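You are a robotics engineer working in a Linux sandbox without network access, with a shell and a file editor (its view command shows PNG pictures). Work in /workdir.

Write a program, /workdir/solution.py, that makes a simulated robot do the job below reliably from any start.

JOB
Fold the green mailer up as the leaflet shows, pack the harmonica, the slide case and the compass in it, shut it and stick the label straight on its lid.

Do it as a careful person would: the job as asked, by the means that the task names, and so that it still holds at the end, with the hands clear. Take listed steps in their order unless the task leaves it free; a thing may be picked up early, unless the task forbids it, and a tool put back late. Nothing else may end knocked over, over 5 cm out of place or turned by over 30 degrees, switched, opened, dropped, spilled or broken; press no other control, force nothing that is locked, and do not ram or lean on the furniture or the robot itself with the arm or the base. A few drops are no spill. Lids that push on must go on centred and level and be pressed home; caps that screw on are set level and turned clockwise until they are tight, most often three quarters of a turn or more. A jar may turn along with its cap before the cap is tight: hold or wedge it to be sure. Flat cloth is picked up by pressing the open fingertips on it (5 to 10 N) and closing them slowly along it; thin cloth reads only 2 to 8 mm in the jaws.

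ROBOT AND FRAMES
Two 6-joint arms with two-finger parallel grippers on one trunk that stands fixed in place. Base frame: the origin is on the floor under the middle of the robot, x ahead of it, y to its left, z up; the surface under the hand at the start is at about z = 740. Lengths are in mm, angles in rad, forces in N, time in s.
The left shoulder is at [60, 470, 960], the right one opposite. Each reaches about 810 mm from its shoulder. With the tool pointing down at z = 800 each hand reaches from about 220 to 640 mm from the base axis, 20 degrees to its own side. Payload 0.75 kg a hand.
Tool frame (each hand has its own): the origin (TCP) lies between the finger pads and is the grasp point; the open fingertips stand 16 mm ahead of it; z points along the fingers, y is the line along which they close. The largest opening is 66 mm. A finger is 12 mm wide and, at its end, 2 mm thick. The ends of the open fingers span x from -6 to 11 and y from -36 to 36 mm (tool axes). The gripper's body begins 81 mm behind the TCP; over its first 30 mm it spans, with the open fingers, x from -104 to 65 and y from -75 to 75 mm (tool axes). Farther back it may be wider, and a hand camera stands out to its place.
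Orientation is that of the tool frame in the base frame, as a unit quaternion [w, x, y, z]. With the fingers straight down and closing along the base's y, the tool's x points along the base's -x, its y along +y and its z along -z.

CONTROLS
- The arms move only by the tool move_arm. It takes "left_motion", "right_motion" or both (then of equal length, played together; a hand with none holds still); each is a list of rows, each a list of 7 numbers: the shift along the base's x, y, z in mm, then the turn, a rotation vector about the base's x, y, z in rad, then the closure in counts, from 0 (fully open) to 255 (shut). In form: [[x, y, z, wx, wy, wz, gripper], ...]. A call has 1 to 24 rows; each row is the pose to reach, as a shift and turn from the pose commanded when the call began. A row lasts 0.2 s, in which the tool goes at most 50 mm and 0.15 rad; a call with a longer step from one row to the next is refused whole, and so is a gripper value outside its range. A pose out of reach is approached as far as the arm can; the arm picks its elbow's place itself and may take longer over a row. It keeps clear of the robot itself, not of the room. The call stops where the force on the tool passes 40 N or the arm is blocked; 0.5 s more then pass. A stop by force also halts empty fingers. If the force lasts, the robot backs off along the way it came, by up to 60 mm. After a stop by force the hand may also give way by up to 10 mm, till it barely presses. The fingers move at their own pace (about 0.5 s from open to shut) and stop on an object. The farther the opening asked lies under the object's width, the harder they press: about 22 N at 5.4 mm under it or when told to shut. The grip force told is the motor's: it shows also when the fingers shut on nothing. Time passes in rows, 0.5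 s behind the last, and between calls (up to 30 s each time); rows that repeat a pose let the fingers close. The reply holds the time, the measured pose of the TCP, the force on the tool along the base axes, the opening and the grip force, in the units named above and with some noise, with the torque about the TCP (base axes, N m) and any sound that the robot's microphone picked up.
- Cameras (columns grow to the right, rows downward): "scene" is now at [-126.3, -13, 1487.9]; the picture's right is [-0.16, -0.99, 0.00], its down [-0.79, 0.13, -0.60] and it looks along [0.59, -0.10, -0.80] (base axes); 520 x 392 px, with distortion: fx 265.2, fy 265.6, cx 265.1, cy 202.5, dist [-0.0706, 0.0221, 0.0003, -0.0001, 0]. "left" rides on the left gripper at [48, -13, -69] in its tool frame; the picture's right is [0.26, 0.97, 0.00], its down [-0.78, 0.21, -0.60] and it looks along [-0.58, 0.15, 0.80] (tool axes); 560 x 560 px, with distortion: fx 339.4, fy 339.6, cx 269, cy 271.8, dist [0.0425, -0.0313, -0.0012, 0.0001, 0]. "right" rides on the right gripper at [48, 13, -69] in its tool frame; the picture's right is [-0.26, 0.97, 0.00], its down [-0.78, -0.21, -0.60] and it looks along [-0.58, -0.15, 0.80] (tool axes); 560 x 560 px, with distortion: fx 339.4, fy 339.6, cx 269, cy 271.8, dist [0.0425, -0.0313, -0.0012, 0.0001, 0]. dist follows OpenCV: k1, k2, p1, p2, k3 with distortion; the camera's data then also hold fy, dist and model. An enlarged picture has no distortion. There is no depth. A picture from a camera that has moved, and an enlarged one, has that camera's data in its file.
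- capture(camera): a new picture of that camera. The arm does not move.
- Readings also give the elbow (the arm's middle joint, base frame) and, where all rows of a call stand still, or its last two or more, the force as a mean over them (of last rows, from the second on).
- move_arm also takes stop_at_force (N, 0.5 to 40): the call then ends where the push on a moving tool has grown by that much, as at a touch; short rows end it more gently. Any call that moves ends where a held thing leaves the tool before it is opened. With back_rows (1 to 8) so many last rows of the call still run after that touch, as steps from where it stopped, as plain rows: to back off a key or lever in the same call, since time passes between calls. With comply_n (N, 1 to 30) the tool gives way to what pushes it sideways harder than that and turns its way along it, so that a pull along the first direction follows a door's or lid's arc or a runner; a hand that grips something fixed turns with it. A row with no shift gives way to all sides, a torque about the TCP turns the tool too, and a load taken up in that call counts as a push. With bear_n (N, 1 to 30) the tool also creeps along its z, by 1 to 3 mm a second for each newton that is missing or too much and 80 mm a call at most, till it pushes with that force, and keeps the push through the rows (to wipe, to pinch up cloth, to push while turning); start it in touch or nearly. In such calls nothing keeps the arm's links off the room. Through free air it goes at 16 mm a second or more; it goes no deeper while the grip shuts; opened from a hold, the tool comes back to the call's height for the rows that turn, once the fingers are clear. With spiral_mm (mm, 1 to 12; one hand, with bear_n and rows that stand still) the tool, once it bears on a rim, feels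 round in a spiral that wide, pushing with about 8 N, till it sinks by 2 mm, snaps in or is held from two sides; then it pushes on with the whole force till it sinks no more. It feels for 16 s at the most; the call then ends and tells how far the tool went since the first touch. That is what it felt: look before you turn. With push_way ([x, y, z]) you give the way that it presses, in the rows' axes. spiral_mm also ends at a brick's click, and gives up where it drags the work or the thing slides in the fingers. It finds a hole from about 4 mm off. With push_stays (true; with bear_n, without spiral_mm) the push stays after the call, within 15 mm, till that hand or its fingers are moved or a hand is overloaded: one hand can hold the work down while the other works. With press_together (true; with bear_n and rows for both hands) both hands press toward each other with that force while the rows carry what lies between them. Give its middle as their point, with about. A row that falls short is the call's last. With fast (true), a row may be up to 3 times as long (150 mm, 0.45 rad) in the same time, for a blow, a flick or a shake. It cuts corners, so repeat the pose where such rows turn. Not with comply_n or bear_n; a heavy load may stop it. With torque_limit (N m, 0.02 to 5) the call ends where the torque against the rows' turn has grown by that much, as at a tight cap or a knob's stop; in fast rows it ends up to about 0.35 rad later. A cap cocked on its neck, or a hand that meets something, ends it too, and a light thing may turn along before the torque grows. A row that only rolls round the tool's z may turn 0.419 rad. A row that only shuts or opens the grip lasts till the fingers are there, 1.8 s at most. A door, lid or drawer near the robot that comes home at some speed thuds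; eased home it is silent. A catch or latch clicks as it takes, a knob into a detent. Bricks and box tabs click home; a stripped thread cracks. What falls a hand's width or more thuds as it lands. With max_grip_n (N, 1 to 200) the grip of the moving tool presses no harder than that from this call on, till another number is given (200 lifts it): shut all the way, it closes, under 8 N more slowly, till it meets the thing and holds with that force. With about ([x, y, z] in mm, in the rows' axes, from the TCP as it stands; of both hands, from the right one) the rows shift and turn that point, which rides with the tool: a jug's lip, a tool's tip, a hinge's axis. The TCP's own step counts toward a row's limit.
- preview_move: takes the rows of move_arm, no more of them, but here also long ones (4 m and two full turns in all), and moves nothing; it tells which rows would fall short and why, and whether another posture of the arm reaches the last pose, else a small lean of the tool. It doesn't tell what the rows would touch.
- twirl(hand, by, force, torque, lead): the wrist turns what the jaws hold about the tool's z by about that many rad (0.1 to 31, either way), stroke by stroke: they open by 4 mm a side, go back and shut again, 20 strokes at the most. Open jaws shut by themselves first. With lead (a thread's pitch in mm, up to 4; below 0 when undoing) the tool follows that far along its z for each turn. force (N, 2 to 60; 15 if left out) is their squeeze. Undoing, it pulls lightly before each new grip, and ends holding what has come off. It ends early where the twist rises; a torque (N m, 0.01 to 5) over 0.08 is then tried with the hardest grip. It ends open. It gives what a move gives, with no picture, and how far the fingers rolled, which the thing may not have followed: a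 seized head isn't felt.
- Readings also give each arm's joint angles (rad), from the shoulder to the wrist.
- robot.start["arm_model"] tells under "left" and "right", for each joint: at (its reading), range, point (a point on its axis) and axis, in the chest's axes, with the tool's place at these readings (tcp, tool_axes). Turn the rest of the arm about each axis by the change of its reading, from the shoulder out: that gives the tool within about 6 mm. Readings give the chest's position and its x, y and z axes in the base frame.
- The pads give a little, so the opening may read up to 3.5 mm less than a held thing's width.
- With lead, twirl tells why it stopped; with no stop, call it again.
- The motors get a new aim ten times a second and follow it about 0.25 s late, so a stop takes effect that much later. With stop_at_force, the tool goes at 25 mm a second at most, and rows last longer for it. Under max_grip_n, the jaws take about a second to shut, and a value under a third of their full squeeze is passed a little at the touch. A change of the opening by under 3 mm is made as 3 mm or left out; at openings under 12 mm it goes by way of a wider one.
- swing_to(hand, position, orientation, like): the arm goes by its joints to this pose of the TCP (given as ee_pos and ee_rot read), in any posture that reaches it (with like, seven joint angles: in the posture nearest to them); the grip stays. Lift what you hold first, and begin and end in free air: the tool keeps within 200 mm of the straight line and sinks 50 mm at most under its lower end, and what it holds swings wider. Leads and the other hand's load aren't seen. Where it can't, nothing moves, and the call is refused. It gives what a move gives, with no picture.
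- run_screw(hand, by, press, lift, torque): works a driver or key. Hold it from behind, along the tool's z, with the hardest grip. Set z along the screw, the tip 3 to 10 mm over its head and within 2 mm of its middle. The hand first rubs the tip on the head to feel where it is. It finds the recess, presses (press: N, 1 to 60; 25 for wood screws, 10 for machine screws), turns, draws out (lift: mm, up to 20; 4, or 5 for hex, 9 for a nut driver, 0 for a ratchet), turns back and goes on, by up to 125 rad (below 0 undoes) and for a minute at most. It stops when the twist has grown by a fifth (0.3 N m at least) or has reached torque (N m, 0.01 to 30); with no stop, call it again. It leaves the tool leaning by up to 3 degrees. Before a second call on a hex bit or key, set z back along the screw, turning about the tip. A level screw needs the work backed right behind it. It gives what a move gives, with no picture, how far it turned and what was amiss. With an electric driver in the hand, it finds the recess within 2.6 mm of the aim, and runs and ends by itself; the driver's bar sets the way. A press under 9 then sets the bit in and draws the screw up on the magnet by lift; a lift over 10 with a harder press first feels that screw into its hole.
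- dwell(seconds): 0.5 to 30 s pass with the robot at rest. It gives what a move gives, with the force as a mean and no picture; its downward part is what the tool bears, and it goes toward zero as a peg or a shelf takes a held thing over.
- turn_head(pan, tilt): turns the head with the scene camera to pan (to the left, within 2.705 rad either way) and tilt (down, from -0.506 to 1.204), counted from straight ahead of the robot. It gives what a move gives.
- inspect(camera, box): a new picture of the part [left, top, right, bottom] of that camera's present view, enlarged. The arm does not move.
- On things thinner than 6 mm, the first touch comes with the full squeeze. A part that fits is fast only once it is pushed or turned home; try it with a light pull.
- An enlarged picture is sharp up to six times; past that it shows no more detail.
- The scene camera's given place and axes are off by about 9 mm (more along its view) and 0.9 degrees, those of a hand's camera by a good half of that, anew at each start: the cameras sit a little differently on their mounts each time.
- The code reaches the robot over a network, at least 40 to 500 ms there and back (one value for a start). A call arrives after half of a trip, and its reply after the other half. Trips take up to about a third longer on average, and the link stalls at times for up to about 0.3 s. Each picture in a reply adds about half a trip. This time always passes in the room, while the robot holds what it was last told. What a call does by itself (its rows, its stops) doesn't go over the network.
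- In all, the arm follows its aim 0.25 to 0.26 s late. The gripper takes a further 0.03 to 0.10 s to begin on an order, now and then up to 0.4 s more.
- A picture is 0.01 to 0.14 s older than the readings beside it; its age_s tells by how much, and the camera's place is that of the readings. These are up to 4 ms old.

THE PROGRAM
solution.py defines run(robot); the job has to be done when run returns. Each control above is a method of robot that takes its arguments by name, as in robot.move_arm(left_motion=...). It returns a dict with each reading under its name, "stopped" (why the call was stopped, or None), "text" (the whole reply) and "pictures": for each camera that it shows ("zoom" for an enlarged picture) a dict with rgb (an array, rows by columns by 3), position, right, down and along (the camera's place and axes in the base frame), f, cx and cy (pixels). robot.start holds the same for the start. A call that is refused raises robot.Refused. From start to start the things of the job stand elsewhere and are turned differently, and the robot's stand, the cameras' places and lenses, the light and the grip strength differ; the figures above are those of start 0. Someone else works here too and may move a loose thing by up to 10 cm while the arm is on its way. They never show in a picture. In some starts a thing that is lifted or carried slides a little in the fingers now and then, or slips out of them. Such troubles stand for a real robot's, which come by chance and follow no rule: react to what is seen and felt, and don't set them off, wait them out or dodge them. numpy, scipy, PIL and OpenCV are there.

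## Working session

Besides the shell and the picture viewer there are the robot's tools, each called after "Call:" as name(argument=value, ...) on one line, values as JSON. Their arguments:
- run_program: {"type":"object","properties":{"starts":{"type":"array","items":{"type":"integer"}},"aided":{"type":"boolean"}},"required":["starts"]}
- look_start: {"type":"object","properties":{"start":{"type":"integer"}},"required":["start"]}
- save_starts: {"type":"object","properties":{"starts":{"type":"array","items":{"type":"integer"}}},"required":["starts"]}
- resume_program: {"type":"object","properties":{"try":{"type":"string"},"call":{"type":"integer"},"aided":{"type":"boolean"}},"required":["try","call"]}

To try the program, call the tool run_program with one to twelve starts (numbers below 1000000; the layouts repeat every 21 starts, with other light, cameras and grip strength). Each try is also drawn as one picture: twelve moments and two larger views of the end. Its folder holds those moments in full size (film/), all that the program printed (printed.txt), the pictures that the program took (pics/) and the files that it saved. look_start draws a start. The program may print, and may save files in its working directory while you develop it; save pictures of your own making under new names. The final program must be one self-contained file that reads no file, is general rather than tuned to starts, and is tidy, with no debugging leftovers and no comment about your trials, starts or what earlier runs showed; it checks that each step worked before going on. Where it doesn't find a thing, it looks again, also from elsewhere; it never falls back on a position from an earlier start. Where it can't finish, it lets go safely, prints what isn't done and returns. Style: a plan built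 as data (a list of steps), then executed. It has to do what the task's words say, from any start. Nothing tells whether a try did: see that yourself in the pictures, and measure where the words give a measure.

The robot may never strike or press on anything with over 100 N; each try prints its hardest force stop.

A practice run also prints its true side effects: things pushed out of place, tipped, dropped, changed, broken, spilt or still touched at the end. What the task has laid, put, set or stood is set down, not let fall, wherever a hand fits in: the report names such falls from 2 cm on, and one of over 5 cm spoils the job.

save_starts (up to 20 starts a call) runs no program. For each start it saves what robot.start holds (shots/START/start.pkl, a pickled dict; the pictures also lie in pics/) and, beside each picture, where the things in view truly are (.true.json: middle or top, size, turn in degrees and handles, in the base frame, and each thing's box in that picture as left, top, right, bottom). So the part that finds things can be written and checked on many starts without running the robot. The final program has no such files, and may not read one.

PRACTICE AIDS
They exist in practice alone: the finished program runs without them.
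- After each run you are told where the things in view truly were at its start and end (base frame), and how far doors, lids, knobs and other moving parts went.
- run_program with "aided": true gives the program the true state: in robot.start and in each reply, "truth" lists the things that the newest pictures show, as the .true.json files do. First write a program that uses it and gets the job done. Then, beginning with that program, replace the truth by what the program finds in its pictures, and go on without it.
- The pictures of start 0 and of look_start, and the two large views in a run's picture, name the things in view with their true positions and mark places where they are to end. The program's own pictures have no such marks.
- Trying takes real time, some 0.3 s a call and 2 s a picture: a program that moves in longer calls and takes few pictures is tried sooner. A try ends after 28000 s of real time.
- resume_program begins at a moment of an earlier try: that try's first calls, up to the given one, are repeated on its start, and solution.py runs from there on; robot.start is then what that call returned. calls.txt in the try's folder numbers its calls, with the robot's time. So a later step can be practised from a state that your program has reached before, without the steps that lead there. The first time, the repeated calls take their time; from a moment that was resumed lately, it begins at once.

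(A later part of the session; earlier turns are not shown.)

```bash
cd /workdir && cat src/00_head.py src/10_mailer.py src/20_arms.py
```

```text
"""Fold the green mailer, pack it, shut it and label it.

The job is the list PLAN at the end of this file. Lengths are in mm, forces in N; angles are in
degrees, except joint angles and the yaw of a pose (rad). A pose is (x, y, yaw) on the table.
The mailer's frame has its origin under the middle of its floor, x to the right, y towards the
lid and z up. Hand targets are poses of the fingertips.
"""
import re
from collections import namedtuple

import cv2
import numpy as np
from scipy.ndimage import map_coordinates
from scipy.optimize import least_squares
from scipy.sparse.csgraph import dijkstra
from scipy.spatial import cKDTree
from scipy.spatial.transform import Rotation

TABLE = 740.0
UP = np.array([0, 0, 1.0])
LEFT, RIGHT = -1, 1
HAND = {LEFT: "left", RIGHT: "right"}


class Failed(Exception):
    """A step did not have its effect."""


def demand(condition, complaint):
    if not condition:
        raise Failed(complaint)


# ---------------------------------------------------------------- rotations and frames

def unit(v):
    return np.asarray(v, float) / np.linalg.norm(v)


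def spin(vector):
    """The rotation matrix of a rotation vector."""
    return cv2.Rodrigues(np.array(vector, float))[0]


def turn_between(start, end):
    return Rotation.from_matrix(end @ start.T).as_rotvec()


def rot_x(degrees):
    return spin([np.radians(degrees), 0, 0])


def rot_y(degrees):
    return spin([0, np.radians(degrees), 0])


def rot_z(degrees):
    return spin([0, 0, np.radians(degrees)])


def cos_sin(degrees):
    return np.cos(np.radians(degrees)), np.sin(np.radians(degrees))


def tool_axes(fingers, jaws):
    """The orientation whose fingers point one way and close along another."""
    z = unit(fingers)
    y = unit(np.asarray(jaws, float) - z * np.dot(jaws, z))
    return np.c_[np.cross(y, z), y, z]


def frame(pose):
    return spin([0, 0, pose[2]]), np.array([pose[0], pose[1], TABLE])


def to_world(pose, points):
    rot, origin = frame(pose)
    return np.asarray(points, float) @ rot.T + origin


def to_local(pose, points):
    rot, origin = frame(pose)
    return (np.asarray(points, float) - origin) @ rot


def lattice(xs, ys, zs):
    return np.stack(np.meshgrid(xs, ys, zs, indexing="ij"), -1).reshape(-1, 3).astype(float)


# ---------------------------------------------------------------- the mailer as a hinged model

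CARD = 2.8
Panel = namedtuple("Panel", "parent hinge outward outline")


def part(side, name):
    return HAND[side] + " " + name


def make_panels():
    def square(x0, x1, y0, y1):
        return [(x0, y0), (x1, y0), (x1, y1), (x0, y1)]

    flap = [(83, 224.5), (83, 254), (81, 263.5), (76, 271), (68.5, 276), (59, 278)]
    ear = [(95, 60.5), (148, 61), (148, 97.8), (122.5, 111.8), (95, 113.8)]
    wing = [(87, 118), (96, 118.5), (105, 123.5), (126, 147.5), (137, 164), (137, 201.5), (87, 219)]
    panels = {
        "floor": Panel(None, None, None, square(-98, 98, -56.5, 56.5)),
        "front": Panel("floor", (0, -56.5), (0, -1), square(-96, 96, -115.3, -56.5)),
        "back": Panel("floor", (0, 56.5), (0, 1), square(-96, 96, 56.5, 115)),
        "lid": Panel("back", (0, 115), (0, 1), square(-88, 88, 115, 224.5)),
        "flap": Panel("lid", (0, 224.5), (0, 1), flap + [(-x, y) for x, y in flap[::-1]]),
    }
    for s in HAND:
        for name, parent, hinge, outline in (
                ("front ear", "front", 95, [(x, -y) for x, y in ear]),
                ("back ear", "back", 95, ear),
                ("outer", "floor", 98.2, square(98.2, 156.2, -58, 58)),
                ("rim", part(s, "outer"), 156.2, square(156.2, 163, -54, 54)),
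                ("inner", part(s, "rim"), 163, [(163, -54), (220.5, -51), (220.5, 51), (163, 54)]),
                ("wing", "lid", 87, wing)):
            panels[part(s, name)] = Panel(parent, (s * hinge, 0), (s, 0), [(s * x, y) for x, y in outline])
    return {name: p._replace(outline=np.array(p.outline, float)) for name, p in panels.items()}


PANELS = make_panels()
FOLDS = [name.replace("inner", "roll") for name in PANELS if not name.endswith(("floor", "rim"))]


def borders(outline):
    """The corners, next corners and outward normals of a convex outline."""
    ends = np.roll(outline, -1, 0)
    normals = (ends - outline)[:, ::-1] * [1, -1] / np.linalg.norm(ends - outline, axis=1)[:, None]
    return outline, ends, normals * np.sign((outline[0] - outline.mean(0)) @ normals[0])


def within(outline, points):
    corners, _, normals = borders(outline)
    return (points[:, :2] @ normals.T - (corners * normals).sum(1)).max(1) < 0


def cut_edges(outline):
    """Short pieces (start, end, outward normal) of an outline where no other panel joins it."""
    pieces = []
    for a, b, normal in zip(*borders(outline)):
        stops = np.linspace(a, b, int(np.linalg.norm(b - a) / 8) + 2)
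        pieces += [(p, q, normal) for p, q in zip(stops, stops[1:])]
    pieces = np.array(pieces)
    beyond = (pieces[:, 0] + pieces[:, 1]) / 2 + 1.5 * pieces[:, 2]
    return pieces[~np.any([within(p.outline, beyond) for p in PANELS.values()], 0)]


def at_height(points, z):
    return np.concatenate([points, np.full(points.shape[:-1] + (1,), z)], -1)


def fill(outline):
    low, high = outline.min(0) + .5, outline.max(0) - .5
    points = lattice(*[np.linspace(a, b, int((b - a) / 11) + 2) for a, b in zip(low, high)], [CARD / 2])
    return np.vstack([points[within(outline, points)], at_height(outline, CARD / 2)])


CUTS = {name: cut_edges(p.outline) for name, p in PANELS.items()}
FILLS = {name: fill(p.outline) for name, p in PANELS.items()}


def fold_frames(folds):
    """Each panel's (rotation, shift) in the mailer's frame. A side's 'roll' is its rim's and
    its inner wall's folds together."""
    frames = {"floor": (np.eye(3), np.zeros(3))}
    for name, panel in list(PANELS.items())[1:]:
        rolled = name.endswith(("rim", "inner"))
        angle = folds.get(name.split()[0] + " roll", 0) / 2 if rolled else folds.get(name, 0)
        rot = spin(np.radians(angle) * np.array([panel.outward[1], -panel.outward[0], 0]))
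        hinge = np.array([*panel.hinge, CARD / 2])
        outer_rot, shift = frames[panel.parent]
        frames[name] = outer_rot @ rot, outer_rot @ (hinge - rot @ hinge) + shift
    return frames


def on_panel(folds, name, x, y, off=0):
    """Where the point (x, y) of the flat blank lies, off its middle plane towards the inside."""
    rot, shift = fold_frames(folds)[name]
    return rot @ [x, y, CARD / 2 + off] + shift


def card_points(pose, folds):
    return to_world(pose, np.vstack([FILLS[name] @ rot.T + shift
                                     for name, (rot, shift) in fold_frames(folds).items()]))


# ---------------------------------------------------------------- the arms

TIP = np.array([2.5, 0, 16.0])
LINKS = np.array([[0, 0, 0], [59.55, 0, 300], [0, 0, 200], [0, 0, 100], [0, 0, 104.7], [0, 0, 95]])
JOINT_ENDS = np.array([[-3.05, -1.815, .035, -3.05, -1.83, -3.05], [3.05, 1.222, 3.1, 3.05, 2.199, 3.05]])
JOINT_STIFFNESS = np.array([100, 265, 227, 60, 210, 60.0])
DOWN = np.diag([-1.0, 1, -1])
OPEN = 66
Order = namedtuple("Order", "tcp axes width")


class Aim(namedtuple("Aim", "tip axes width force", defaults=(None, (0, 0, 0)))):
    """A pose of the fingertips, the opening (None keeps it) and the force to push with."""

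    def shifted(self, by):
        return self._replace(tip=np.add(self.tip, by))

    def backed(self, by):
        return self.shifted(-by * self.axes[:, 2])

    def opened(self, width):
        return self._replace(width=width)

    def pushing(self, force):
        return self._replace(force=np.multiply(force, 1.0))

    def mirrored(self, side):
        flip = np.array([side, 1, 1])
        return Aim(flip * self.tip, flip[:, None] * self.axes * [1, side, 1], self.width, flip * self.force)

    def based(self, pose, side):
        """In the base frame, an aim that is written for the right hand in the frame of this pose.
        The left hand works in its mirror image."""
        rot, aim = frame(pose)[0], self.mirrored(side)
        return Aim(to_world(pose, aim.tip), rot @ aim.axes, aim.width, rot @ aim.force)

    def seen_from(self, pose, side):
        rot = frame(pose)[0]
        return Aim(to_local(pose, self.tip), rot.T @ self.axes, self.width, rot.T @ self.force).mirrored(side)


def shoulder(side):
    return np.array([60, -470 * side, 960.0])


def forward(side, joints):
    """TCP, tool axes, and each joint's point and axis. The joints may be a stack of postures."""
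    rot, point, pivots, axes = np.eye(3), shoulder(side) + 0 * joints[..., :3], [], []
    for k, link in enumerate(LINKS):
        axis = np.array([0, 0, side] if k in (0, 3, 5) else [0, 1, 0])
        rot = rot @ Rotation.from_rotvec(joints[..., k, None] * axis).as_matrix()
        pivots.append(point)
        axes.append(rot @ axis)
        point = point + rot @ link
    return point, rot, np.stack(pivots, -2), np.stack(axes, -2)


def postures(side, aim):
    """The joints that reach an aim, with the wrist bent down and with it bent up."""
    wrist = aim.tip - aim.axes @ (TIP + [0, 0, 200]) - shoulder(side)
    upper, fore = np.hypot(59.55, 300), 300
    bend = (wrist @ wrist - upper ** 2 - fore ** 2) / (2 * upper * fore)
    if bend > 1:
        raise Failed("a place is out of reach")
    bend, crank, swivel = np.arccos(bend), np.arctan2(59.55, 300), np.arctan2(wrist[1], wrist[0])
    lift = (np.arctan2(np.hypot(*wrist[:2]), wrist[2])
            - np.arctan2(fore * np.sin(bend), upper + fore * np.cos(bend)))
    forearm = spin([0, 0, swivel]) @ spin([0, lift + bend, 0])
    a, b, c = Rotation.from_matrix(forearm.T @ aim.axes).as_euler("ZYZ")
    return [np.array([swivel, lift - crank, bend + crank, *angles]) * [side, 1, 1, side, 1, side]
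            for angles in ((a, b, c), (a - np.copysign(np.pi, a), -b, c - np.copysign(np.pi, c)))]


def freedom(side, aims, bent_up=False):
    """How many degrees the joints keep from their ends and from a straight wrist along these aims."""
    try:
        joints = np.unwrap([postures(side, aim)[bent_up] for aim in aims], axis=0)
    except Failed:
        return -90
    return np.degrees(min((joints - JOINT_ENDS[0]).min(), (JOINT_ENDS[1] - joints).min(),
                          abs(joints[:, 4]).min(), joints[:, 2].min() - .45))


def joint_lag(side, joints, heading):
    """How far weight and friction leave the joints off their command when they head that way."""
    _, axes, pivots, joint_axes = forward(side, joints)
    centres = np.vstack([.3 * pivots[1] + .7 * pivots[2], (pivots[2:5] + pivots[3:]) / 2,
                         pivots[5] + axes @ [-12, 0, -5]])
    weights = np.outer([.79, .32, .41, .115, .85], -9.81e-3 * UP)
    upper, fore = (joint_axes[k] @ np.cross(centres[k - 1:] - pivots[k], weights[k - 1:]).sum(0) for k in (1, 2))
    sag = np.array([0, .07 + .145 * upper, .1 * fore, 0, .05, 0])
    friction = np.array([.13, .145 * upper - .09, .55, .15, .25, .2])
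    return np.radians(sag - friction * heading)


def tip_slopes(side, joints):
    """How the fingertips shift with each joint, a row each."""
    tcp, axes, pivots, joint_axes = forward(side, joints)
    return np.cross(joint_axes, tcp + axes @ TIP - pivots)


class Arm:
    """One arm: its readings, the errors in them, and what it was last told."""

    def __init__(self, side, reading):
        self.side = side
        self.errors = np.zeros(12)  # six joint offsets, then the turn and the shift of the camera's mount
        self.read(reading)
        self.rest()

    @property
    def offsets(self):
        return self.errors[:6]

    def read(self, reading):
        name = HAND[self.side]
        self.joints = np.delete(reading[name + "_joint angles"], 2)
        self.tcp, self.width = np.array(reading[name + "_ee_pos"]), reading[name + "_width"]
        self.squeeze = reading[name + "_grasp_force"]

    def true_aim(self):
        tcp, axes = forward(self.side, self.joints + self.offsets)[:2]
        return Aim(self.tcp + tcp - forward(self.side, self.joints)[0] + axes @ TIP, axes, self.width)

    def rest(self):
        self.aim = self.true_aim()
        self.planned, self.heading, self.trim = self.joints, np.zeros(6), np.zeros(6)
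        self.order = self.command(self.width)

    def command(self, width):
        joints = self.planned - joint_lag(self.side, self.planned, self.heading) + self.trim
        return Order(*forward(self.side, joints)[:2], width)

    def head_for(self, aim):
        """The command under which the soft joints bring the fingertips to the aim and push there."""
        joints = min(postures(self.side, aim), key=lambda q: abs(q - self.planned).sum()) - self.offsets
        joints += tip_slopes(self.side, joints) @ aim.force / 1000 / JOINT_STIFFNESS
        self.heading = np.clip(self.heading + (joints - self.planned) / np.radians(.08), -1, 1)
        self.aim, self.planned, self.trim = aim, joints, .9 * self.trim
        return self.command(aim.width)

    def correct(self, error):
        """The command that takes this error out of the fingertips' place."""
        slopes = tip_slopes(self.side, self.joints)[:3]
        for k, change in enumerate(-np.linalg.solve(slopes @ slopes.T + 400 * np.eye(3), slopes @ error)):
            if abs(change) * np.linalg.norm(slopes[k]) < .4:
                continue
            goes_on = self.heading[k] * np.sign(change) > .9
            self.trim[k] = change + (self.trim[k] if goes_on else self.joints[k] - self.planned[k])
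            self.heading[k] = np.sign(change)
        return self.command(self.aim.width)


def between(start, end, share):
    """The aim or command part of the way from one to another."""
    return type(start)(*[spin(share * turn_between(a, b)) @ a if np.ndim(a) == 2 else a + share * np.subtract(b, a)
                         for a, b in zip(start, end)])


def in_rows(start, ends, step, turn):
    """Rows that lead all hands through the ends, in steps of at most that length, turn and 3 N."""
    rows = []
    for end in ends:
        sizes = [np.linalg.norm(turn_between(start[s].axes, e.axes)) / turn for s, e in end.items()]
        sizes += [np.linalg.norm(np.subtract(a, b)) / most for s in end
                  for a, b, most in zip(start[s][::3], end[s][::3], (step, 3))]
        count = max(1, int(np.ceil(max(sizes) - 1e-6)))
        rows += [{s: between(start[s], end[s], (k + 1) / count) for s in end} for k in range(count)]
        start = end
    return rows


class Rig:
    """Both arms, moved by aims in the base frame."""

    def __init__(self, robot):
        self.robot = robot
        self.arms = {side: Arm(side, robot.start) for side in HAND}
        self.hold_still()

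    def read(self, reply):
        for arm in self.arms.values():
            arm.read(reply)
        return reply

    def wait(self, seconds):
        self.read(self.robot.dwell(seconds=seconds))

    def set_order(self, arm):
        x, y, z, w = Rotation.from_matrix(arm.order.axes).as_quat()
        return self.read(self.robot.swing_to(hand=HAND[arm.side], position=arm.order.tcp.tolist(),
                                             orientation=np.array([w, x, y, z]).tolist(),
                                             like=np.insert(arm.planned, 2, 0).tolist()))

    def hold_still(self):
        """Command both hands to where they stand, which gives rows a known origin again."""
        for arm in self.arms.values():
            width = arm.order.width
            arm.rest()
            arm.aim, arm.order = arm.aim.opened(width), arm.order._replace(width=width)
            try:
                self.set_order(arm)
            except self.robot.Refused:
                arm.order = Order(*forward(arm.side, arm.joints)[:2], width)

    def swing(self, side, joints):
        """Go by the joints, through free air, to these true joint angles; by rows where that is refused."""
        arm = self.arms[side]
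        arm.planned, arm.trim = joints - arm.offsets, np.zeros(6)
        arm.heading = np.sign(arm.planned - arm.joints)
        tcp, axes = forward(side, joints)[:2]
        before = arm.order
        arm.aim, arm.order = Aim(tcp + axes @ TIP, axes, before.width), arm.command(before.width)
        try:
            stopped = self.set_order(arm)["stopped"]
        except self.robot.Refused:
            goal, arm.order, stopped = arm.order, before, None
            self.play([{side: goal}])
        if stopped:
            self.hold_still()
            raise Failed(stopped)

    def send(self, rows, options):
        motions = {HAND[side] + "_motion": [
            [*(row[side].tcp - arm.order.tcp).tolist(), *turn_between(arm.order.axes, row[side].axes).tolist(),
             int(round(255 * (1 - np.clip(row[side].width / OPEN, 0, 1))))] for row in rows]
            for side, arm in self.arms.items() if side in rows[0]}
        reply = self.read(self.robot.move_arm(**motions, **options))
        for side, order in rows[-1].items():
            self.arms[side].order = order
        return reply

    def play(self, rows, **options):
        """Send rows of commands and return the replies' text. Card that slides off a finger stops
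        a call; the rows then go on."""
        said, stops = "", 0
        while rows:
            orders = {side: arm.order for side, arm in self.arms.items()}
            rows = in_rows(orders, rows, 46, .125)
            far = [k for k, row in enumerate(rows)
                   if any(np.linalg.norm(turn_between(orders[s].axes, row[s].axes)) > 1.3 for s in row)]
            count = min(24, len(rows), *far)
            reply = self.send(rows[:count], options)
            said += reply["text"]
            short = re.search(r"short by ([\d.]+) mm", reply["text"])
            if reply["stopped"] or short:
                plans = {side: dict(vars(arm)) for side, arm in self.arms.items()}
                self.hold_still()
                stops += 1
                harmless = "left the tool" in reply["stopped"] if reply["stopped"] else float(short[1]) < 5
                if stops > 6 or not harmless:
                    raise Failed(reply["stopped"] or "a place is out of reach")
                for side, arm in self.arms.items():
                    vars(arm).update({key: plans[side][key] for key in ("aim", "planned", "heading", "trim")})
                if reply["stopped"]:
                    count = int(re.search(r"row (\d+)", reply["stopped"])[1]) - 1
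                rows = [{**orders, **row} for row in rows]
            rows = rows[count:]
        return said

    def move(self, ways, step=25, turn=.11, hold=0, **options):
        """Lead hands along equally long lists of aims, at step mm and turn rad a row at most."""
        start = {side: self.arms[side].aim for side in ways}
        ends, last = [], start
        for aims in zip(*ways.values()):
            last = {s: a.opened(last[s].width if a.width is None else a.width) for s, a in zip(ways, aims)}
            ends.append(last)
        rows = in_rows(start, ends + ends[-1:] * hold, step, turn)
        orders = [{s: self.arms[s].head_for(aim) for s, aim in row.items()} for row in rows]
        return self.play(orders, **options)

    def settle(self, side):
        """Bring the fingertips to within a millimetre of their aim in free air."""
        arm = self.arms[side]
        for _ in range(3):
            error = arm.true_aim().tip - arm.aim.tip
            if np.linalg.norm(error) < 1:
                break
            self.play([{side: arm.correct(error)}])


# ---------------------------------------------------------------- ways through free air

HAND_BALLS = np.array([(0, y, -93, 21) for y in range(-60, 61, 20)] + [(0, 0, z, 38) for z in range(-225, -120, 25)]
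                      + [(-108, 0, -117, 29), (-85, 0, -117, 29), (-50, 0, -122, 20), (49, 0, -78, 25)])
FINGER_BALLS = np.array([(2.5, 1, 11, 7), (2, 4, -2, 11), (1, 9, -20, 18), (0, 15, -45, 25), (0, 17, -68, 24)])
ROOMY = 25


def hand_balls(width):
    """Balls (x, y, z, radius) in the tool frame that cover a hand."""
    finger = FINGER_BALLS + [0, width / 2, 0, 0]
    return np.vstack([HAND_BALLS, finger, finger * [1, -1, 1, 1]])


def arm_balls(side, joints, width, load=()):
    """Centres and radii of balls that cover an arm and its load in a stack of postures."""
    tcp, axes, pivots, _ = forward(side, joints)
    balls = np.vstack([hand_balls(width), *load])
    shares = np.linspace(0, .85, 7)[:, None]
    forearm = pivots[:, None, 2] * (1 - shares) + pivots[:, None, 4] * shares
    return (np.hstack([tcp[:, None] + balls[:, :3] @ axes.transpose(0, 2, 1), forearm]),
            np.r_[balls[:, 3], np.full(len(shares), 40)])


def free_room(tree, points):
    """How far points are from the obstacles in the tree and from the robot's trunk."""
    return np.minimum(tree.query(points, distance_upper_bound=80)[0],
                      np.maximum(points[..., 0] - 168, points[..., 2] - 873))


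class Router:
    """Finds joint postures that lead one arm clear of the table, the things, the trunk and the other arm."""

    def __init__(self, rig, side, obstacles, load=()):
        self.side, self.arm, self.load = side, rig.arms[side], load
        other = rig.arms[-side]
        centres, self.other_radii = arm_balls(-side, (other.joints + other.offsets)[None], other.width)
        self.other, self.tree = centres[0], cKDTree(obstacles)

    def room(self, joints):
        centres, radii = arm_balls(self.side, joints, self.arm.width, self.load)
        gaps = [free_room(self.tree, centres), centres[..., 2] - TABLE,
                (np.linalg.norm(centres[:, :, None] - self.other, axis=-1) - self.other_radii).min(-1)]
        return (np.min(gaps, 0) - radii).min(1)

    def leg_cost(self, start, end):
        length = np.linalg.norm((end - start) * [1, 1, 1, .4, .5, .3])
        room = self.room(np.linspace(start, end, int(length / .03) + 2))
        return .1 + length + (np.maximum(0, ROOMY - room) ** 2).sum() / 400 + 30 * (room.min() < 0)

    def stops_near(self, joints):
        tcp, axes = forward(self.side, joints)[:2]
        aim, out = Aim(tcp + axes @ TIP, axes), np.array([0, -self.side, 0])
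        for by in (70 * UP, 150 * UP, -80 * axes[:, 2], 60 * UP + 120 * out, 140 * UP + 200 * out):
            if freedom(self.side, [aim.shifted(by)], bool(joints[4] < 0)) > 2:
                yield postures(self.side, aim.shifted(by))[bool(joints[4] < 0)]

    def route(self, goal):
        start = self.arm.joints + self.arm.offsets
        if self.room(np.linspace(start, goal, 40)).min() > ROOMY:
            return [start, goal]
        stops = [start, goal, *self.stops_near(start), *self.stops_near(goal), postures(self.side, home(self.side))[0]]
        costs = np.zeros((len(stops), len(stops)))
        for i, j in zip(*np.triu_indices(len(stops), 1)):
            costs[i, j] = self.leg_cost(stops[i], stops[j])
        before = dijkstra(costs, directed=False, indices=1, return_predecessors=True)[1]
        way = [0]
        while way[-1] != 1:
            way.append(before[way[-1]])
        return [stops[k] for k in way]


def home(side):
    return Aim(np.array([280, -430.0 * side, 1000]), DOWN)
```

```bash
cd /workdir && cat src/30_vision.py src/35_calibration.py src/40_things.py
```

```text
# ---------------------------------------------------------------- pictures

def camera_axes(view):
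    u, _, v = np.linalg.svd(np.c_[view["right"], view["down"], view["along"]])
    return u @ v


def placed(view, position, axes):
    return {**view, "position": position, "right": axes[:, 0], "down": axes[:, 1], "along": axes[:, 2]}


def nudged(view, change):
    """The view with its camera turned by change[:3] and shifted by change[3:]."""
    return placed(view, view["position"] + change[3:], spin(change[:3]) @ camera_axes(view))


def project(view, points):
    ray = (np.asarray(points, float) - view["position"]) @ camera_axes(view)
    x, y = ray[..., 0] / ray[..., 2], ray[..., 1] / ray[..., 2]
    if view.get("dist") is not None:
        k1, k2, p1, p2, k3 = view["dist"]
        r = x * x + y * y
        gain = 1 + k1 * r + k2 * r ** 2 + k3 * r ** 3
        x, y = (x * gain + 2 * p1 * x * y + p2 * (r + 2 * x * x),
                y * gain + p1 * (r + 2 * y * y) + 2 * p2 * x * y)
    return np.stack([view["f"] * x + view["cx"], view.get("fy", view["f"]) * y + view["cy"]], -1)


def blur(image, sigma):
    return cv2.GaussianBlur(np.asarray(image, np.float32), (0, 0), sigma)


def blobs(mask, size):
    """The parts of a mask that are at least size pixels thick."""
    return cv2.morphologyEx(mask.astype(np.uint8), cv2.MORPH_OPEN, np.ones((size, size)))


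def green_and_hidden(view):
    """How much each pixel is green card (0 to 1), and where an arm hides the card."""
    rgb = blur(view["rgb"], .6)
    light = rgb.mean(-1)
    green = rgb[..., 1] - (rgb[..., 0] + rgb[..., 2]) / 2
    tint = blur(green, 1) / (blur(light, 1) + 8)
    plain = tint < .2
    bright = plain & (light > np.percentile(light[plain], 55))
    table_tint, table_light = np.median(tint[bright]), np.median(light[bright])
    dark = plain & (light < table_light * np.where(tint < table_tint - .025, .85, .66))
    hidden = cv2.dilate(blobs(dark, 7), np.ones((7, 7)))
    return np.clip((green / (light + 8) - table_tint - .07) / .18, 0, 1), hidden > 0


# ---------------------------------------------------------------- following the mailer

POSE = ("x", "y", "yaw")


class Tracker:
    """Fits a drawing of the mailer to one picture. A state is a dict of x, y, yaw and the folds."""

    def __init__(self, view):
        self.view = view
        self.green, hidden = green_and_hidden(view)
        self.weight = np.float32(~hidden)

    def frames(self, state):
        rot, origin = frame((state["x"], state["y"], np.radians(state["yaw"])))
        return {name: (rot @ r, rot @ t + origin) for name, (r, t) in fold_frames(state).items()}

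    def cuts_in_view(self, state):
        """For each panel, the pieces of cut edge that face the camera and that no panel hides."""
        frames, eye = self.frames(state), self.view["position"]
        middles = np.vstack([at_height(CUTS[n][:, :2].mean(1), CARD / 2) @ r.T + t for n, (r, t) in frames.items()])
        normals = np.vstack([at_height(CUTS[n][:, 2], 0) @ r.T for n, (r, _) in frames.items()])
        seen = ((eye - middles) * normals).sum(1) > 0
        for name, (rot, shift) in frames.items():
            points, ways = (middles - shift) @ rot, (eye - middles) @ rot
            share = (CARD / 2 - points[:, 2]) / (ways[:, 2] + 1e-9)
            seen &= ~((share > .002) & within(PANELS[name].outline, points + share[:, None] * ways))
        stops = np.cumsum([len(CUTS[name]) for name in frames])[:-1]
        return {name: CUTS[name][mask] for name, mask in zip(frames, np.split(seen, stops))}

    def draw(self, state, cuts):
        """The mailer's green faces as 1, with the table and the brown cut edges as 0."""
        faces, edges = [], []
        for name, (rot, shift) in self.frames(state).items():
            outline, ends = PANELS[name].outline, cuts[name][:, :2]
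            faces.append(np.vstack([at_height(outline, 0), at_height(outline, CARD)]) @ rot.T + shift)
            edges.append(np.hstack([at_height(ends, .5), at_height(ends[:, ::-1], CARD - .5)]) @ rot.T + shift)
        image = np.zeros(self.green.shape, np.uint8)
        pixels = np.int32(project(self.view, np.vstack(faces)) * 16)
        for corners in np.split(pixels, np.cumsum([len(f) for f in faces])[:-1]):
            cv2.fillConvexPoly(image, cv2.convexHull(corners), 1, shift=4)
        cv2.fillPoly(image, np.int32(project(self.view, np.vstack(edges)) * 16), 0, shift=4)
        return image

    def difference(self, state, cuts, sigma):
        step = max(1, int(sigma))
        image = (self.draw(state, cuts) - self.green) * self.weight
        return blur(cv2.resize(image, None, fx=1 / step, fy=1 / step, interpolation=cv2.INTER_AREA),
                    sigma / step).ravel() * step

    def cost(self, state, sigma=2):
        return float((self.difference(state, self.cuts_in_view(state), sigma) ** 2).sum())

    def scan(self, state, name, angles):
        return min(({**state, name: a} for a in angles), key=self.cost)

    def jump(self, state):
        """The state shifted and turned to where it covers most of the picture's green."""
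        small = dict(dsize=None, fx=.25, fy=.25, interpolation=cv2.INTER_AREA)
        pad = 40
        score = np.pad(cv2.resize((2 * self.green - 1) * self.weight, **small), pad)
        here = np.array([state["x"], state["y"], TABLE])
        pixels_per_mm = (project(self.view, here + np.eye(3)[:2]) - project(self.view, here)).T
        best = []
        for turn in range(-42, 43, 6):
            turned = {**state, "yaw": state["yaw"] + turn}
            shape = cv2.resize(np.float32(self.draw(turned, self.cuts_in_view(turned))), **small)
            _, peak, _, at = cv2.minMaxLoc(cv2.matchTemplate(score, shape, cv2.TM_CCORR))
            dx, dy = np.linalg.solve(pixels_per_mm, (np.array(at) - pad) * 4.0)
            best.append((peak, {**turned, "x": state["x"] + dx, "y": state["y"] + dy}))
        return max(best, key=lambda b: b[0])[1]

    def refine(self, state, spread, sigmas=(8, 8, 4, 4, 2, 2)):
        """Gauss-Newton on the values named in spread, each held to its start by that spread."""
        names, start = list(spread), dict(state)
        pull = np.array([1 / spread[n] for n in names])
        for sigma in sigmas:
            cuts = self.cuts_in_view(state)
            error = self.difference(state, cuts, sigma)
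            columns = []
            for name in names:
                d = (1 + sigma / 4) * (.4 if name == "yaw" else .8 if name in POSE else 1.5)
                low, high = (self.difference({**state, name: state[name] + e}, cuts, sigma) for e in (-d, d))
                columns.append((high - low) / (2 * d))
            slope, moved = np.array(columns), np.array([state[n] - start[n] for n in names])
            change = np.linalg.solve(slope @ slope.T / 4 + np.diag(pull ** 2), -slope @ error / 4 - pull ** 2 * moved)
            state = {**state, **{n: state[n] + c for n, c in zip(names, change)}}
        return state

    def misfit(self, state):
        """The area in which drawing and picture plainly differ, as a share of the green."""
        wrong = blobs(abs(self.draw(state, self.cuts_in_view(state)) - self.green) * self.weight > .7, 5)
        return wrong.sum() / max(1, self.green.sum())


# ---------------------------------------------------------------- calibration on the flat blank

HALF_OUTLINE = (
    [(0, -104.5), (6, -106), (10, -110.5), (11, -115.3), (96, -115.3), (96, -113.8), (122.5, -111.8), (148, -97.8),
     (148, -63.5), (145, -60.5), (130, -60.5)],
    [(150, -58), (158, -58), (158, -54), (220.5, -51), (220.5, 51), (158, 54), (158, 58), (150, 58)],
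    [(145, 60.5), (148, 63.5), (148, 97.8), (122.5, 111.8), (104, 113.2)],
    [(105, 123.5), (115, 133.5), (126, 147.5), (137, 164), (137, 201.5), (89, 218), (88.5, 225.5), (83, 226),
     (83, 254), (81, 263.5), (76, 271), (68.5, 276), (59, 278), (0, 278)])
Match = namedtuple("Match", "points pixels normals change")


def outline_samples():
    """Points along the flat blank's upper edge, and the outward normals there."""
    samples = []
    for run in HALF_OUTLINE:
        for a, b in zip(np.array(run), np.array(run[1:])):
            along, length = unit(b - a), np.linalg.norm(b - a)
            count = int((length - 3) / 4)
            for d in 1.5 + (np.arange(count) + .5) * (length - 3) / max(1, count):
                samples += [[(s * x, y) for x, y in (a + d * along, along[::-1] * [1, -1])] for s in HAND]
    samples = np.array(samples)
    return at_height(samples[:, 0], CARD), at_height(samples[:, 1], 0)


def match_outline(view, pose, spread):
    """Find the blank's outline in a view, while correcting its camera by about spread (rad, mm)."""
    points, outward = outline_samples()
    world, beyond, further = (to_world(pose, points + d) for d in (0, outward / 2, np.cross(UP, outward) / 2))
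    rgb = blur(view["rgb"], .7)
    green, light = rgb[..., 1] - (rgb[..., 0] + rgb[..., 2]) / 2, rgb.mean(-1)
    card = blur(green, .7) > .24 * (blur(light, .7) + 8)
    if card.sum() < 500:
        return None
    dark = cv2.dilate(blobs((light < .75 * np.median(light[card])) & ~card, 11), np.ones((11, 11)))
    change, each = np.zeros(6), np.arange(len(points))
    for reach in (60, 40, 25, 12, 6, 3, 3):
        camera = nudged(view, change)
        pixels = project(camera, world)
        normals = (project(camera, further) - pixels)[:, ::-1] * [1, -1]
        normals *= (np.sign(((project(camera, beyond) - pixels) * normals).sum(1))
                    / np.linalg.norm(normals, axis=1))[:, None]
        steps = np.arange(-reach - 2, reach + 2.1, .5)
        probes = (pixels[:, None] + steps[:, None] * normals[:, None]).transpose(2, 0, 1)[::-1]
        levels = map_coordinates(green, probes, order=1, mode="nearest")
        drops = (levels[:, :-4] - levels[:, 4:]) * (map_coordinates(dark, probes, order=0, cval=1)[:, 2:-2] == 0)
        best = np.clip(np.argmax(drops * (1 - .3 * abs(steps[2:-2]) / reach), 1), 1, drops.shape[1] - 2)
        a, b, c = (drops[each, best + d] for d in (-1, 0, 1))
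        found = steps[2:-2][best] + np.clip((a - c) / np.minimum(a - 2 * b + c, -1e-6), -2, 2) / 4
        good = (b > .2 * np.median(green[card])) & ((world - camera["position"]) @ camera["along"] > 20)
        good &= (pixels > 3).all(1) & (pixels < np.array(green.shape[::-1]) - 4).all(1)
        if good.sum() < 12:
            return None
        pixels = pixels + found[:, None] * normals

        def misses(c):
            return ((project(nudged(view, c), world[good]) - pixels[good]) * normals[good]).sum(1)

        def residuals(c):
            r = misses(c) / max(.5, reach / 8)
            return np.r_[np.sign(r) * np.sqrt(np.log1p(r * r)), c / np.repeat(spread, 3)]

        change = least_squares(residuals, change, x_scale=np.repeat([.01, 2], 3)).x
    if np.median(abs(misses(change))) > .6:
        return None
    kept = each[good][abs(misses(change)) < 1.5]
    return Match(points[kept], pixels[kept], normals[kept], change)


def hand_view(side, joints, view, errors):
    """A hand's picture with its camera where the joints' offsets and the mount's errors put it."""
    (read_tcp, read_axes), (tcp, axes) = (forward(side, q)[:2] for q in (joints, joints + errors[:6]))
    return placed(view, tcp + axes @ (read_axes.T @ (view["position"] - read_tcp) + errors[9:]),
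                  axes @ spin(errors[6:9]) @ read_axes.T @ camera_axes(view))


def solve_errors(rig, sightings, pose, first_pose):
    """Set both arms' errors to what fits all (side, joints, view, match) best; return the blank's pose."""
    spread = np.r_[np.radians([.5, .5, .7, 2.5, 2.5, 2.5]), [.008] * 3, [3] * 3]

    def residuals(x):
        errors = {LEFT: x[3:15], RIGHT: x[15:]}
        parts = [(x[:3] - first_pose) / [20, 20, .03], x[3:15] / spread, x[15:] / spread]
        for side, joints, view, match in sightings:
            pixels = project(hand_view(side, joints, view, errors[side]), to_world(x[:3], match.points))
            parts.append(((pixels - match.pixels) * match.normals).sum(1) * np.sqrt(20 / len(pixels)))
        return np.concatenate(parts)

    x = least_squares(residuals, np.r_[pose, rig.arms[LEFT].errors, rig.arms[RIGHT].errors],
                      x_scale=np.r_[1, 1, .003, ([.003] * 9 + [1] * 3) * 2], max_nfev=8).x
    rig.arms[LEFT].errors, rig.arms[RIGHT].errors = x[3:15], x[15:]
    return x[:3]


# ---------------------------------------------------------------- finding the other things

class Block(namedtuple("Block", "pose size base")):
    """An upright box that stands base mm above the table. Its length lies along its frame's x."""

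    def points(self):
        spans = [np.linspace(-s / 2, s / 2, int(s / 12) + 2) for s in self.size]
        return to_world(self.pose, lattice(*spans) + [0, 0, self.base + self.size[2] / 2])

    def covers(self, point):
        return (abs(to_local(self.pose, point)[:2]) < np.array(self.size[:2]) / 2).all()


Patch = namedtuple("Patch", "pose length width fullness")
Item = namedtuple("Item", "size round inset coloured colour")
ITEMS = {
    "harmonica": Item((100, 27, 18), False, (86, 23), (5, 13), lambda top: (top.red - .8 * top.yellow - .05) / .15),
    "slide case": Item((54, 54, 17), False, (44, 27), (0, 7), lambda top: (top.yellow - top.red - .3) / .3),
    "compass": Item((50, 50, 16), True, (47, 47), (1, 14), lambda top: (top.yellow + top.red - .6) / .25),
}
BOARD_TOP = 8
LABEL_SIZE = (50, 76, 1)
FEEDER_SIZE = (120, 118, 75)
FEEDER_BEHIND_LABEL = 45
WHOLE_TABLE = ((180, -700), (800, 700))


class TopView:
    """The colours of a picture on a level grid, height mm above the table, between two corners."""

    def __init__(self, view, corners, height, pitch=.5):
        (x0, y0), (x1, y1) = corners
        self.pitch = pitch
        self.grid = np.stack(np.meshgrid(np.arange(x0, x1, pitch), np.arange(y0, y1, pitch), [TABLE + height]), -1)[:, :, 0]
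        pixels = np.float32(project(view, self.grid))
        pixels[(self.grid - view["position"]) @ view["along"] < 30] = -9
        red, green, blue = cv2.split(cv2.remap(blur(view["rgb"], .7), pixels, None, cv2.INTER_LINEAR))
        self.light = (red + green + blue) / 3
        self.yellow = (np.minimum(red, green) - blue) / (self.light + 10)
        self.red = (red - green) / (self.light + 10)
        self.wood = (self.yellow > .15) & (self.red > .07)

    def patches(self, mask, thinnest, gap):
        """The rectangles round the parts of a mask that are thick enough, joined over gaps."""
        mask = blobs(mask, int(thinnest / self.pitch))
        count, labels = cv2.connectedComponents(cv2.dilate(mask, np.ones((int(gap / self.pitch) + 1,) * 2)))
        found = []
        for k in range(1, count):
            hull = cv2.convexHull(np.float32(self.grid[(labels == k) & (mask > 0)][:, :2]))
            (x, y), (a, b), angle = cv2.minAreaRect(hull)
            found.append(Patch(np.array([x, y, np.radians(angle + 90 * (a < b))]), max(a, b), min(a, b),
                               cv2.contourArea(hull) / (a * b + 1)))
        return found


def best_patch(patches, length, width, tolerance):
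    def misfit(patch):
        return max(abs(patch.length - length), abs(patch.width - width))

    return min((p for p in patches if misfit(p) < tolerance), key=misfit, default=None)


def draw_item(item, yaw, slant, pitch):
    """An item's coloured rim and sides as a view with this slant shows them at the level of its top."""
    def outline(size):
        corners = [cos_sin(a) for a in range(0, 360, 10)] if item.round else [(1, 1), (-1, 1), (-1, -1), (1, -1)]
        return (np.array(corners) * size[:2] / 2) @ rot_z(yaw)[:2, :2].T

    half = int((max(item.size) / 2 + 18) / pitch)
    image = np.zeros((2 * half + 1, 2 * half + 1), np.uint8)
    for size, depths, value in ((item.size, item.coloured, 1), (item.inset, (0, item.coloured[0]), 0)):
        points = np.vstack([outline(size) + slant * depth for depth in depths])
        cv2.fillConvexPoly(image, cv2.convexHull(np.int32((points / pitch + half) * 16)), value, shift=4)
    return blur(image, 1)


def match_item(view, item, corners, base, yaws, pitch):
    """How well, and at which pose, an item's drawing fits between two corners."""
    top = TopView(view, corners, base + item.size[2], pitch)
    colour = blur(np.clip(item.colour(top), 0, 1), 1)
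    ray = view["position"] - top.grid.mean((0, 1))
    fits = []
    for yaw in yaws:
        drawing = draw_item(item, yaw, ray[:2] / ray[2], pitch)
        shared, own = (cv2.filter2D(a, -1, b, borderType=cv2.BORDER_CONSTANT) for a, b in (
            (colour, drawing), (colour ** 2, np.float32(blur(drawing, 4 / pitch) > .01))))
        scores = 2 * shared / (own + (drawing ** 2).sum())
        at = np.unravel_index(scores.argmax(), scores.shape)
        fits.append((scores[at], *top.grid[at][:2], np.radians(yaw)))
    return max(fits)


def around(place, reach):
    return np.array(place[:2]) + np.outer([-1, 1], [reach, reach])


def find_item(view, name, corners, least_fit):
    """An item as a block that lies on the board or on the table, or None."""
    item, base = ITEMS[name], BOARD_TOP
    _, *place, yaw = match_item(view, item, corners, base, range(0, 1 if item.round else 180, 6), 1.5)
    near = around(place, max(item.size) / 2 + 20)
    if TopView(view, near, base, 2).wood.mean() < .15:
        base = 0
    yaws = [0] if item.round else np.degrees(yaw) + np.arange(-6, 7)
    fit, *pose = match_item(view, item, near, base, yaws, .5)
    return Block(np.array(pose), item.size, base) if fit > least_fit else None


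def find_label(view, corners):
    """The pose of the label on its feeder, with y along it from its free end."""
    top = TopView(view, corners, FEEDER_SIZE[2])
    paper = cv2.morphologyEx(top.light, cv2.MORPH_CLOSE, np.ones((7, 7)))
    patches = [patch for share in (.9, .85, .78, .7)
               for patch in top.patches(paper > share * np.percentile(paper, 99.5), 1.5, 0)]
    patch = best_patch(patches, *LABEL_SIZE[1::-1], 9)
    return patch and np.array([*patch.pose[:2], (patch.pose[2] + np.pi / 2) % np.pi - np.pi])


def feeder_under(label):
    """The feeder together with the label that hangs over its front."""
    depth = FEEDER_BEHIND_LABEL + (FEEDER_SIZE[1] + LABEL_SIZE[1]) / 2
    middle = to_world(label, [0, (depth - LABEL_SIZE[1]) / 2, 0])
    return Block(np.r_[middle[:2], label[2]], (FEEDER_SIZE[0], depth, FEEDER_SIZE[2]), 0)


def find_board(view):
    top = TopView(view, WHOLE_TABLE, BOARD_TOP, 2)
    patch = best_patch(top.patches(top.wood, 10, 0), 260, 160, 70)
    return patch and Block(patch.pose, (patch.length, patch.width, BOARD_TOP), 0)


def leaflet_points(view):
    """Points that fill the room above the pale paper at the back of the table."""
    top = TopView(view, ((560, -350), (780, 350)), 0, 3)
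    pale = (top.light > 1.25 * np.percentile(top.light, 35)) & (top.yellow < .15)
    foot = top.grid[::4, ::4][blobs(cv2.morphologyEx(np.uint8(pale), cv2.MORPH_CLOSE, np.ones((5, 5))), 7)[::4, ::4] > 0]
    return (foot + np.arange(0, 200, 25)[:, None, None] * UP).reshape(-1, 3)
```

```bash
cd /workdir && cat src/50_job.py src/55_survey.py src/60_handling.py
```

```text
# ---------------------------------------------------------------- the robot at its table

class Job:
    """The robot and what it knows of the table. Aims are given in the mailer's frame, with x
    towards the side of the hand that they are for."""

    def __init__(self, robot):
        self.robot, self.rig = robot, Rig(robot)
        self.state = {"x": 350, "y": 0, "yaw": -90, **dict.fromkeys(FOLDS, 0)}
        self.scene, self.scene_error = None, np.zeros(6)
        self.things, self.leaflet = {}, np.zeros((0, 3))
        self.load = {LEFT: (), RIGHT: ()}

    @property
    def pose(self):
        return np.array([self.state["x"], self.state["y"], np.radians(self.state["yaw"])])

    @pose.setter
    def pose(self, pose):
        self.state.update(x=pose[0], y=pose[1], yaw=np.degrees(pose[2]))

    def overview(self):
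        self.scene = self.robot.capture(camera="scene")["pictures"]["scene"]
        return nudged(self.scene, self.scene_error)

    def zoom(self, points, margin=30):
        """An enlarged scene picture of these points and margin mm around them."""
        view = nudged(self.scene, self.scene_error)
        pixels = project(view, points)
        border = margin * view["f"] / np.linalg.norm(np.mean(points, 0) - view["position"])
        box = np.clip([pixels.min(0) - border, pixels.max(0) + border], 0, view["rgb"].shape[1::-1])
        reply = self.robot.inspect(camera="scene", box=[int(v) for v in box.ravel()])
        return nudged(reply["pictures"]["zoom"], self.scene_error)

    def hand_picture(self, side):
        arm = self.rig.arms[side]
        return hand_view(side, arm.joints, self.robot.capture(camera=HAND[side])["pictures"][HAND[side]], arm.errors)

    def search(self):
        """Find the mailer anew in the whole scene."""
        tracker = Tracker(self.overview())
        self.state = tracker.refine(tracker.jump(tracker.jump(self.state)), dict(x=30, y=30, yaw=10), (4, 4, 2, 1))

    def look(self, *changed, **spread):
        """Update the mailer's pose and folds. The changed folds may be anywhere; spread tells
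        by how many degrees others may have moved."""
        standing = {wall: 3 for wall in ("front", "back") if self.state[wall] > 30}
        spread = {"x": 10, "y": 10, "yaw": 5, **standing, **dict.fromkeys(changed, 10), **spread}
        for _ in range(3):
            tracker = Tracker(self.zoom(card_points(self.pose, self.state)))
            state = self.state
            for name in changed:
                state = tracker.scan(state, name, range(0, 190 if "roll" in name else 125, 8))
            state = tracker.refine(state, spread)
            if tracker.misfit(state) < .1:
                self.state = state
                return
            self.search()
        raise Failed("the mailer is not to be made out")

    def zoom_on(self, corners, height):
        return self.zoom(at_height(lattice(*np.transpose(corners), [0])[:, :2], TABLE + height), 0)

    def scan_table(self, find, height, first_areas):
        """What find(view, corners) gives first, in these areas and then all over the table."""
        tiles = [around((x, y), 190) for x in (370, 620) for y in (-400, 400, -150, 150, -600, 600)]
        for corners in [*first_areas, *tiles]:
            found = find(self.zoom_on(corners, height), corners)
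            if found is not None:
                return found
        return None

    def locate_item(self, name):
        known = [self.things[n] for n in (name, "board") if n in self.things]
        block = self.scan_table(lambda view, corners: find_item(view, name, corners, .72), BOARD_TOP,
                                [around(thing.pose, 180) for thing in known])
        if block is None:
            raise Failed(f"the {name} is not to be found")
        self.things[name] = block
        return block

    def locate_label(self):
        label = self.scan_table(find_label, FEEDER_SIZE[2], [around(self.things["feeder"].pose, 150)]
                                if "feeder" in self.things else [around((400, 330), 190)])
        if label is None:
            raise Failed("the label is not to be found")
        self.things["feeder"] = feeder_under(label)
        return label

    def locate_things(self):
        view = self.overview()
        self.leaflet, board = leaflet_points(view), find_board(view)
        if board:
            self.things["board"] = board
        self.locate_label()
        for name in ITEMS:
            self.locate_item(name)

    def surroundings(self):
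        return np.vstack([self.leaflet, *[thing.points() for thing in self.things.values()]])

    def obstacles(self):
        return np.vstack([card_points(self.pose, self.state), self.surroundings()])

    def go(self, side, aim, bent_up=False):
        """Take a hand through free air to an aim in the base frame."""
        stops = Router(self.rig, side, self.obstacles(), self.load[side]).route(postures(side, aim)[bent_up])
        for start, end in zip(stops, stops[1:]):
            for joints in np.linspace(start, end, int(abs(end - start).max() / .9) + 2)[1:]:
                self.rig.swing(side, joints)

    def park(self, *sides):
        for side in sides or HAND:
            if np.linalg.norm(self.rig.arms[side].aim.tip - home(side).tip) > 1:
                self.go(side, home(side))

    def travel(self, side, aim, bent_up=False, pose=None):
        self.go(side, aim.based(self.pose if pose is None else pose, side), bent_up)

    def hover(self, aims, bent_up=False):
        """Take hands to their aims and make sure that the mailer has not been moved meanwhile."""
        for side, aim in aims.items():
            self.travel(side, aim, bent_up)
        before = self.pose
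        self.look()
        demand(np.linalg.norm((self.pose - before) * [1, 1, 100]) < 12, "the mailer was moved")

    def here(self, side):
        return self.rig.arms[side].aim.seen_from(self.pose, side)

    def together(self, ways, pose=None, **options):
        pose = self.pose if pose is None else pose
        return self.rig.move({side: [aim.based(pose, side) for aim in aims] for side, aims in ways.items()}, **options)

    def move(self, side, *aims, **options):
        return self.together({side: aims}, **options)

    def push(self, side, *aims, **options):
        """Move one hand while the other, which holds the mailer down, answers most of its push."""
        holder = self.here(-side)
        answers = [holder.pushing(holder.force * UP + np.multiply(aim.force, [.8, -.8, 0])) for aim in aims]
        return self.together({side: aims, -side: answers}, **options)

# ---------------------------------------------------------------- step: get to know the room

Viewpoint = namedtuple("Viewpoint", "swivel tilt roll ahead aside distance")
VIEWPOINTS = [Viewpoint(*v) for v in (
    (20, 15, 0, 60, 80, 330), (70, 10, -50, 0, 40, 300), (80, 35, 40, 60, 60, 260), (45, 0, 70, 40, 100, 330),
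    (90, 25, -100, 20, 120, 260), (60, 30, 0, -20, 150, 220), (30, 20, -130, 40, 120, 300))]


def view_aim(side, pose, view):
    axes = rot_z(side * view.swivel) @ rot_y(-view.tilt) @ rot_z(-side * view.roll) @ DOWN
    target = np.array([pose[0] + view.ahead, pose[1] - side * view.aside, TABLE])
    tip = target - axes @ (view.distance * unit([-.35, -.1 * side, .93]) + [48, 0, -69] - TIP)
    tip[0] = max(tip[0], 290)
    inward = unit((shoulder(side) - tip) * [1, 1, 0])
    aims = [Aim(tip + d * inward, axes) for d in range(0, 200, 10)]
    return next((aim for aim in aims if freedom(side, [aim]) > 14), None)


def survey(job):
    """Find the blank and the things, and learn the arms' and cameras' errors from views of the blank."""
    job.park(RIGHT, LEFT)
    job.rig.read(job.robot.turn_head(pan=0.0, tilt=.95))
    job.search()
    job.look()
    job.locate_things()
    first_pose, sightings = job.pose, []
    for side in HAND:
        arm = job.rig.arms[side]
        for viewpoint in VIEWPOINTS:
            aim = view_aim(side, job.pose, viewpoint)
            if aim is None:
                continue
            job.go(side, aim)
            view = job.robot.capture(camera=HAND[side])["pictures"][HAND[side]]
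            match = match_outline(hand_view(side, arm.joints, view, arm.errors), job.pose, (.08, 15))
            if match:
                sightings.append((side, arm.joints, view, match))
                job.pose = solve_errors(job.rig, sightings, job.pose, first_pose)
        job.park(side)
        if sum(s[0] == side for s in sightings) < 4:
            raise Failed("too few views of the blank")
    pose, job.pose = job.pose, first_pose
    job.look()
    if np.linalg.norm((job.pose - first_pose) * [1, 1, 200]) > 3:
        raise Failed("the blank was moved")
    job.pose = pose
    for _ in range(2):
        match = match_outline(job.zoom(card_points(pose, {})), pose, (.02, 10))
        if match is None:
            raise Failed("the blank is not to be made out")
        job.scene_error = job.scene_error + match.change
    job.locate_things()


# ---------------------------------------------------------------- holding and moving the mailer

SQUARE = -np.pi / 2
ACROSS, DEEP = np.eye(3)[:2]


def leaning(azimuth, tilt, roll):
    """Fingers down, with the hand's body tilted towards an azimuth and rolled about the fingers."""
    return rot_z(azimuth) @ rot_y(tilt) @ tool_axes(-UP, -DEEP) @ rot_z(roll)


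def sideways(tilt, bracket_in_front=False):
    """Fingers down and closing across the mailer, with the hand's body tilted to the right."""
    return leaning(0, tilt, -90 if bracket_in_front else 90)


def by_finger(point, axes, width, towards, force=(0, 0, 0)):
    """The aim that puts at a point the one fingertip which lies towards that side of the hand."""
    return Aim(point - axes[:, 1] * np.sign(axes[:, 1] @ towards) * width / 2, axes, width, force)


def on_card(x, y, axes):
    """The shut fingertips in touch with card that lies on the table."""
    return Aim(np.array([x, y, CARD + 6 * abs(axes[2, 0]) + 2 * abs(axes[2, 1])]), axes, 0)


def press_on(job, aims, force, approach=100 * UP):
    """Bring each hand down on its aim and keep it pressing."""
    job.hover({side: aim.shifted(approach) for side, aim in aims.items()})
    job.together({s: [a.shifted(.7 * approach), a.shifted(.06 * approach)] for s, a in aims.items()})
    job.together({s: [a, a.pushing(-force * UP)] for s, a in aims.items()}, step=3)


def lift_off(job, *sides, approach=100 * UP):
    eased = {side: job.here(side).pushing((0, 0, 0)) for side in sides}
    job.together({side: [aim, aim.shifted(approach)] for side, aim in eased.items()})


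def wrist_bend(job, side, aims):
    """Whether these aims are better reached with the wrist bent up."""
    based = [aim.based(job.pose, side) for aim in aims]
    return bool(freedom(side, based, True) > freedom(side, based, False))


UNDER_LID = np.array([0, -45, 130])
FLOOR_BRACE = Aim(np.array([0, -6, 4.0]), rot_x(12) @ sideways(0, True), OPEN)


def sliding_grips(job):
    """Where to press to slide the mailer, how hard and from where to come. Two hands can turn it."""
    if job.state["lid"] > 70:
        return {RIGHT: Aim(np.array([0, 0, 60.0]), leaning(0, 20, 0), OPEN)}, 14, 70 * UP
    if max(job.state["left outer"], job.state["right outer"]) > 15:
        return {RIGHT: FLOOR_BRACE}, 22, UNDER_LID
    x, y = (75, 70) if job.state["back"] < 10 else (125, -10)
    return {side: on_card(x, y, rot_z(side * (-90 - job.state["yaw"])) @ sideways(25)) for side in HAND}, 12, 90 * UP


class Crowding:
    """Rates places of the mailer by how close they bring it, and hands at work on it, to the
    things, the trunk and the ends of the joints. The work is a list of (side, aims)."""

    def __init__(self, job, work):
        self.work, self.tree = work, cKDTree(job.surroundings())
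        self.card = to_local(job.pose, card_points(job.pose, job.state))[::2]
        aims = [aim.mirrored(side) for side, aims in work for aim in aims]
        self.centres = np.vstack([a.tip + (hand_balls(a.width)[:, :3] - TIP) @ a.axes.T for a in aims])
        self.radii = np.tile(hand_balls(0)[:, 3], len(aims))

    def of_card(self, pose):
        return max(0, 15 - self.tree.query(to_world(pose, self.card), distance_upper_bound=15)[0].min()) ** 2

    def __call__(self, pose):
        room = (free_room(self.tree, to_world(pose, self.centres)) - self.radii).min()
        free = min(max(freedom(side, [a.based(pose, side) for a in aims], bent_up) for bent_up in (False, True))
                   for side, aims in self.work)
        return self.of_card(pose) + max(0, 12 - room) ** 2 + max(0, 12 - free) ** 2


def slide_mailer(job, goal, crowding):
    grips, force, approach = sliding_grips(job)
    start, middle = job.pose, (job.pose + goal) / 2
    detours = [np.r_[middle[:2] + (dx, dy), yaw] for dx in (0, -30) for dy in (0, -30, 30)
               for yaw in (middle[2], start[2], goal[2])]
    path = min((np.vstack([np.linspace(start, via, 5)[:-1], np.linspace(via, goal, 5)]) for via in detours),
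               key=lambda poses: sum(map(crowding.of_card, poses)) + np.linalg.norm(poses[4] - middle) / 3)
    press_on(job, grips, force, approach)
    ways = {}
    for side, grip in grips.items():
        tips = np.array([grip.based(pose, side).tip for pose in path])
        ways[side] = [grip.based(start, side)._replace(tip=b, force=force * (.3 * unit(b - a + 1e-6 * UP) - UP))
                      for a, b in zip(tips, tips[1:])]
    job.rig.move(ways, step=10)
    job.pose = goal
    lift_off(job, *grips, approach=approach)
    job.park()


def make_room(job, *work):
    """With the hands out of the way, see where the mailer is, and slide it to where there is room
    for the work."""
    job.park()
    for _ in range(4):
        job.look()
        crowding, turnable = Crowding(job, work), len(sliding_grips(job)[0]) == 2
        askew = turnable and abs(job.pose[2] - SQUARE) > np.radians(6)
        if not askew and crowding(job.pose) < 20:
            return
        places = lattice(range(345, 420, 10), range(-120, 121, 10), [SQUARE if turnable else job.pose[2]])
        costs = [crowding(place) + np.linalg.norm(place - job.pose) / 20 for place in places]
        if not askew and min(costs) > .6 * crowding(job.pose) - 10:
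            return
        slide_mailer(job, places[np.argmin(costs)], crowding)
    raise Failed("the mailer does not slide to a free place")
```

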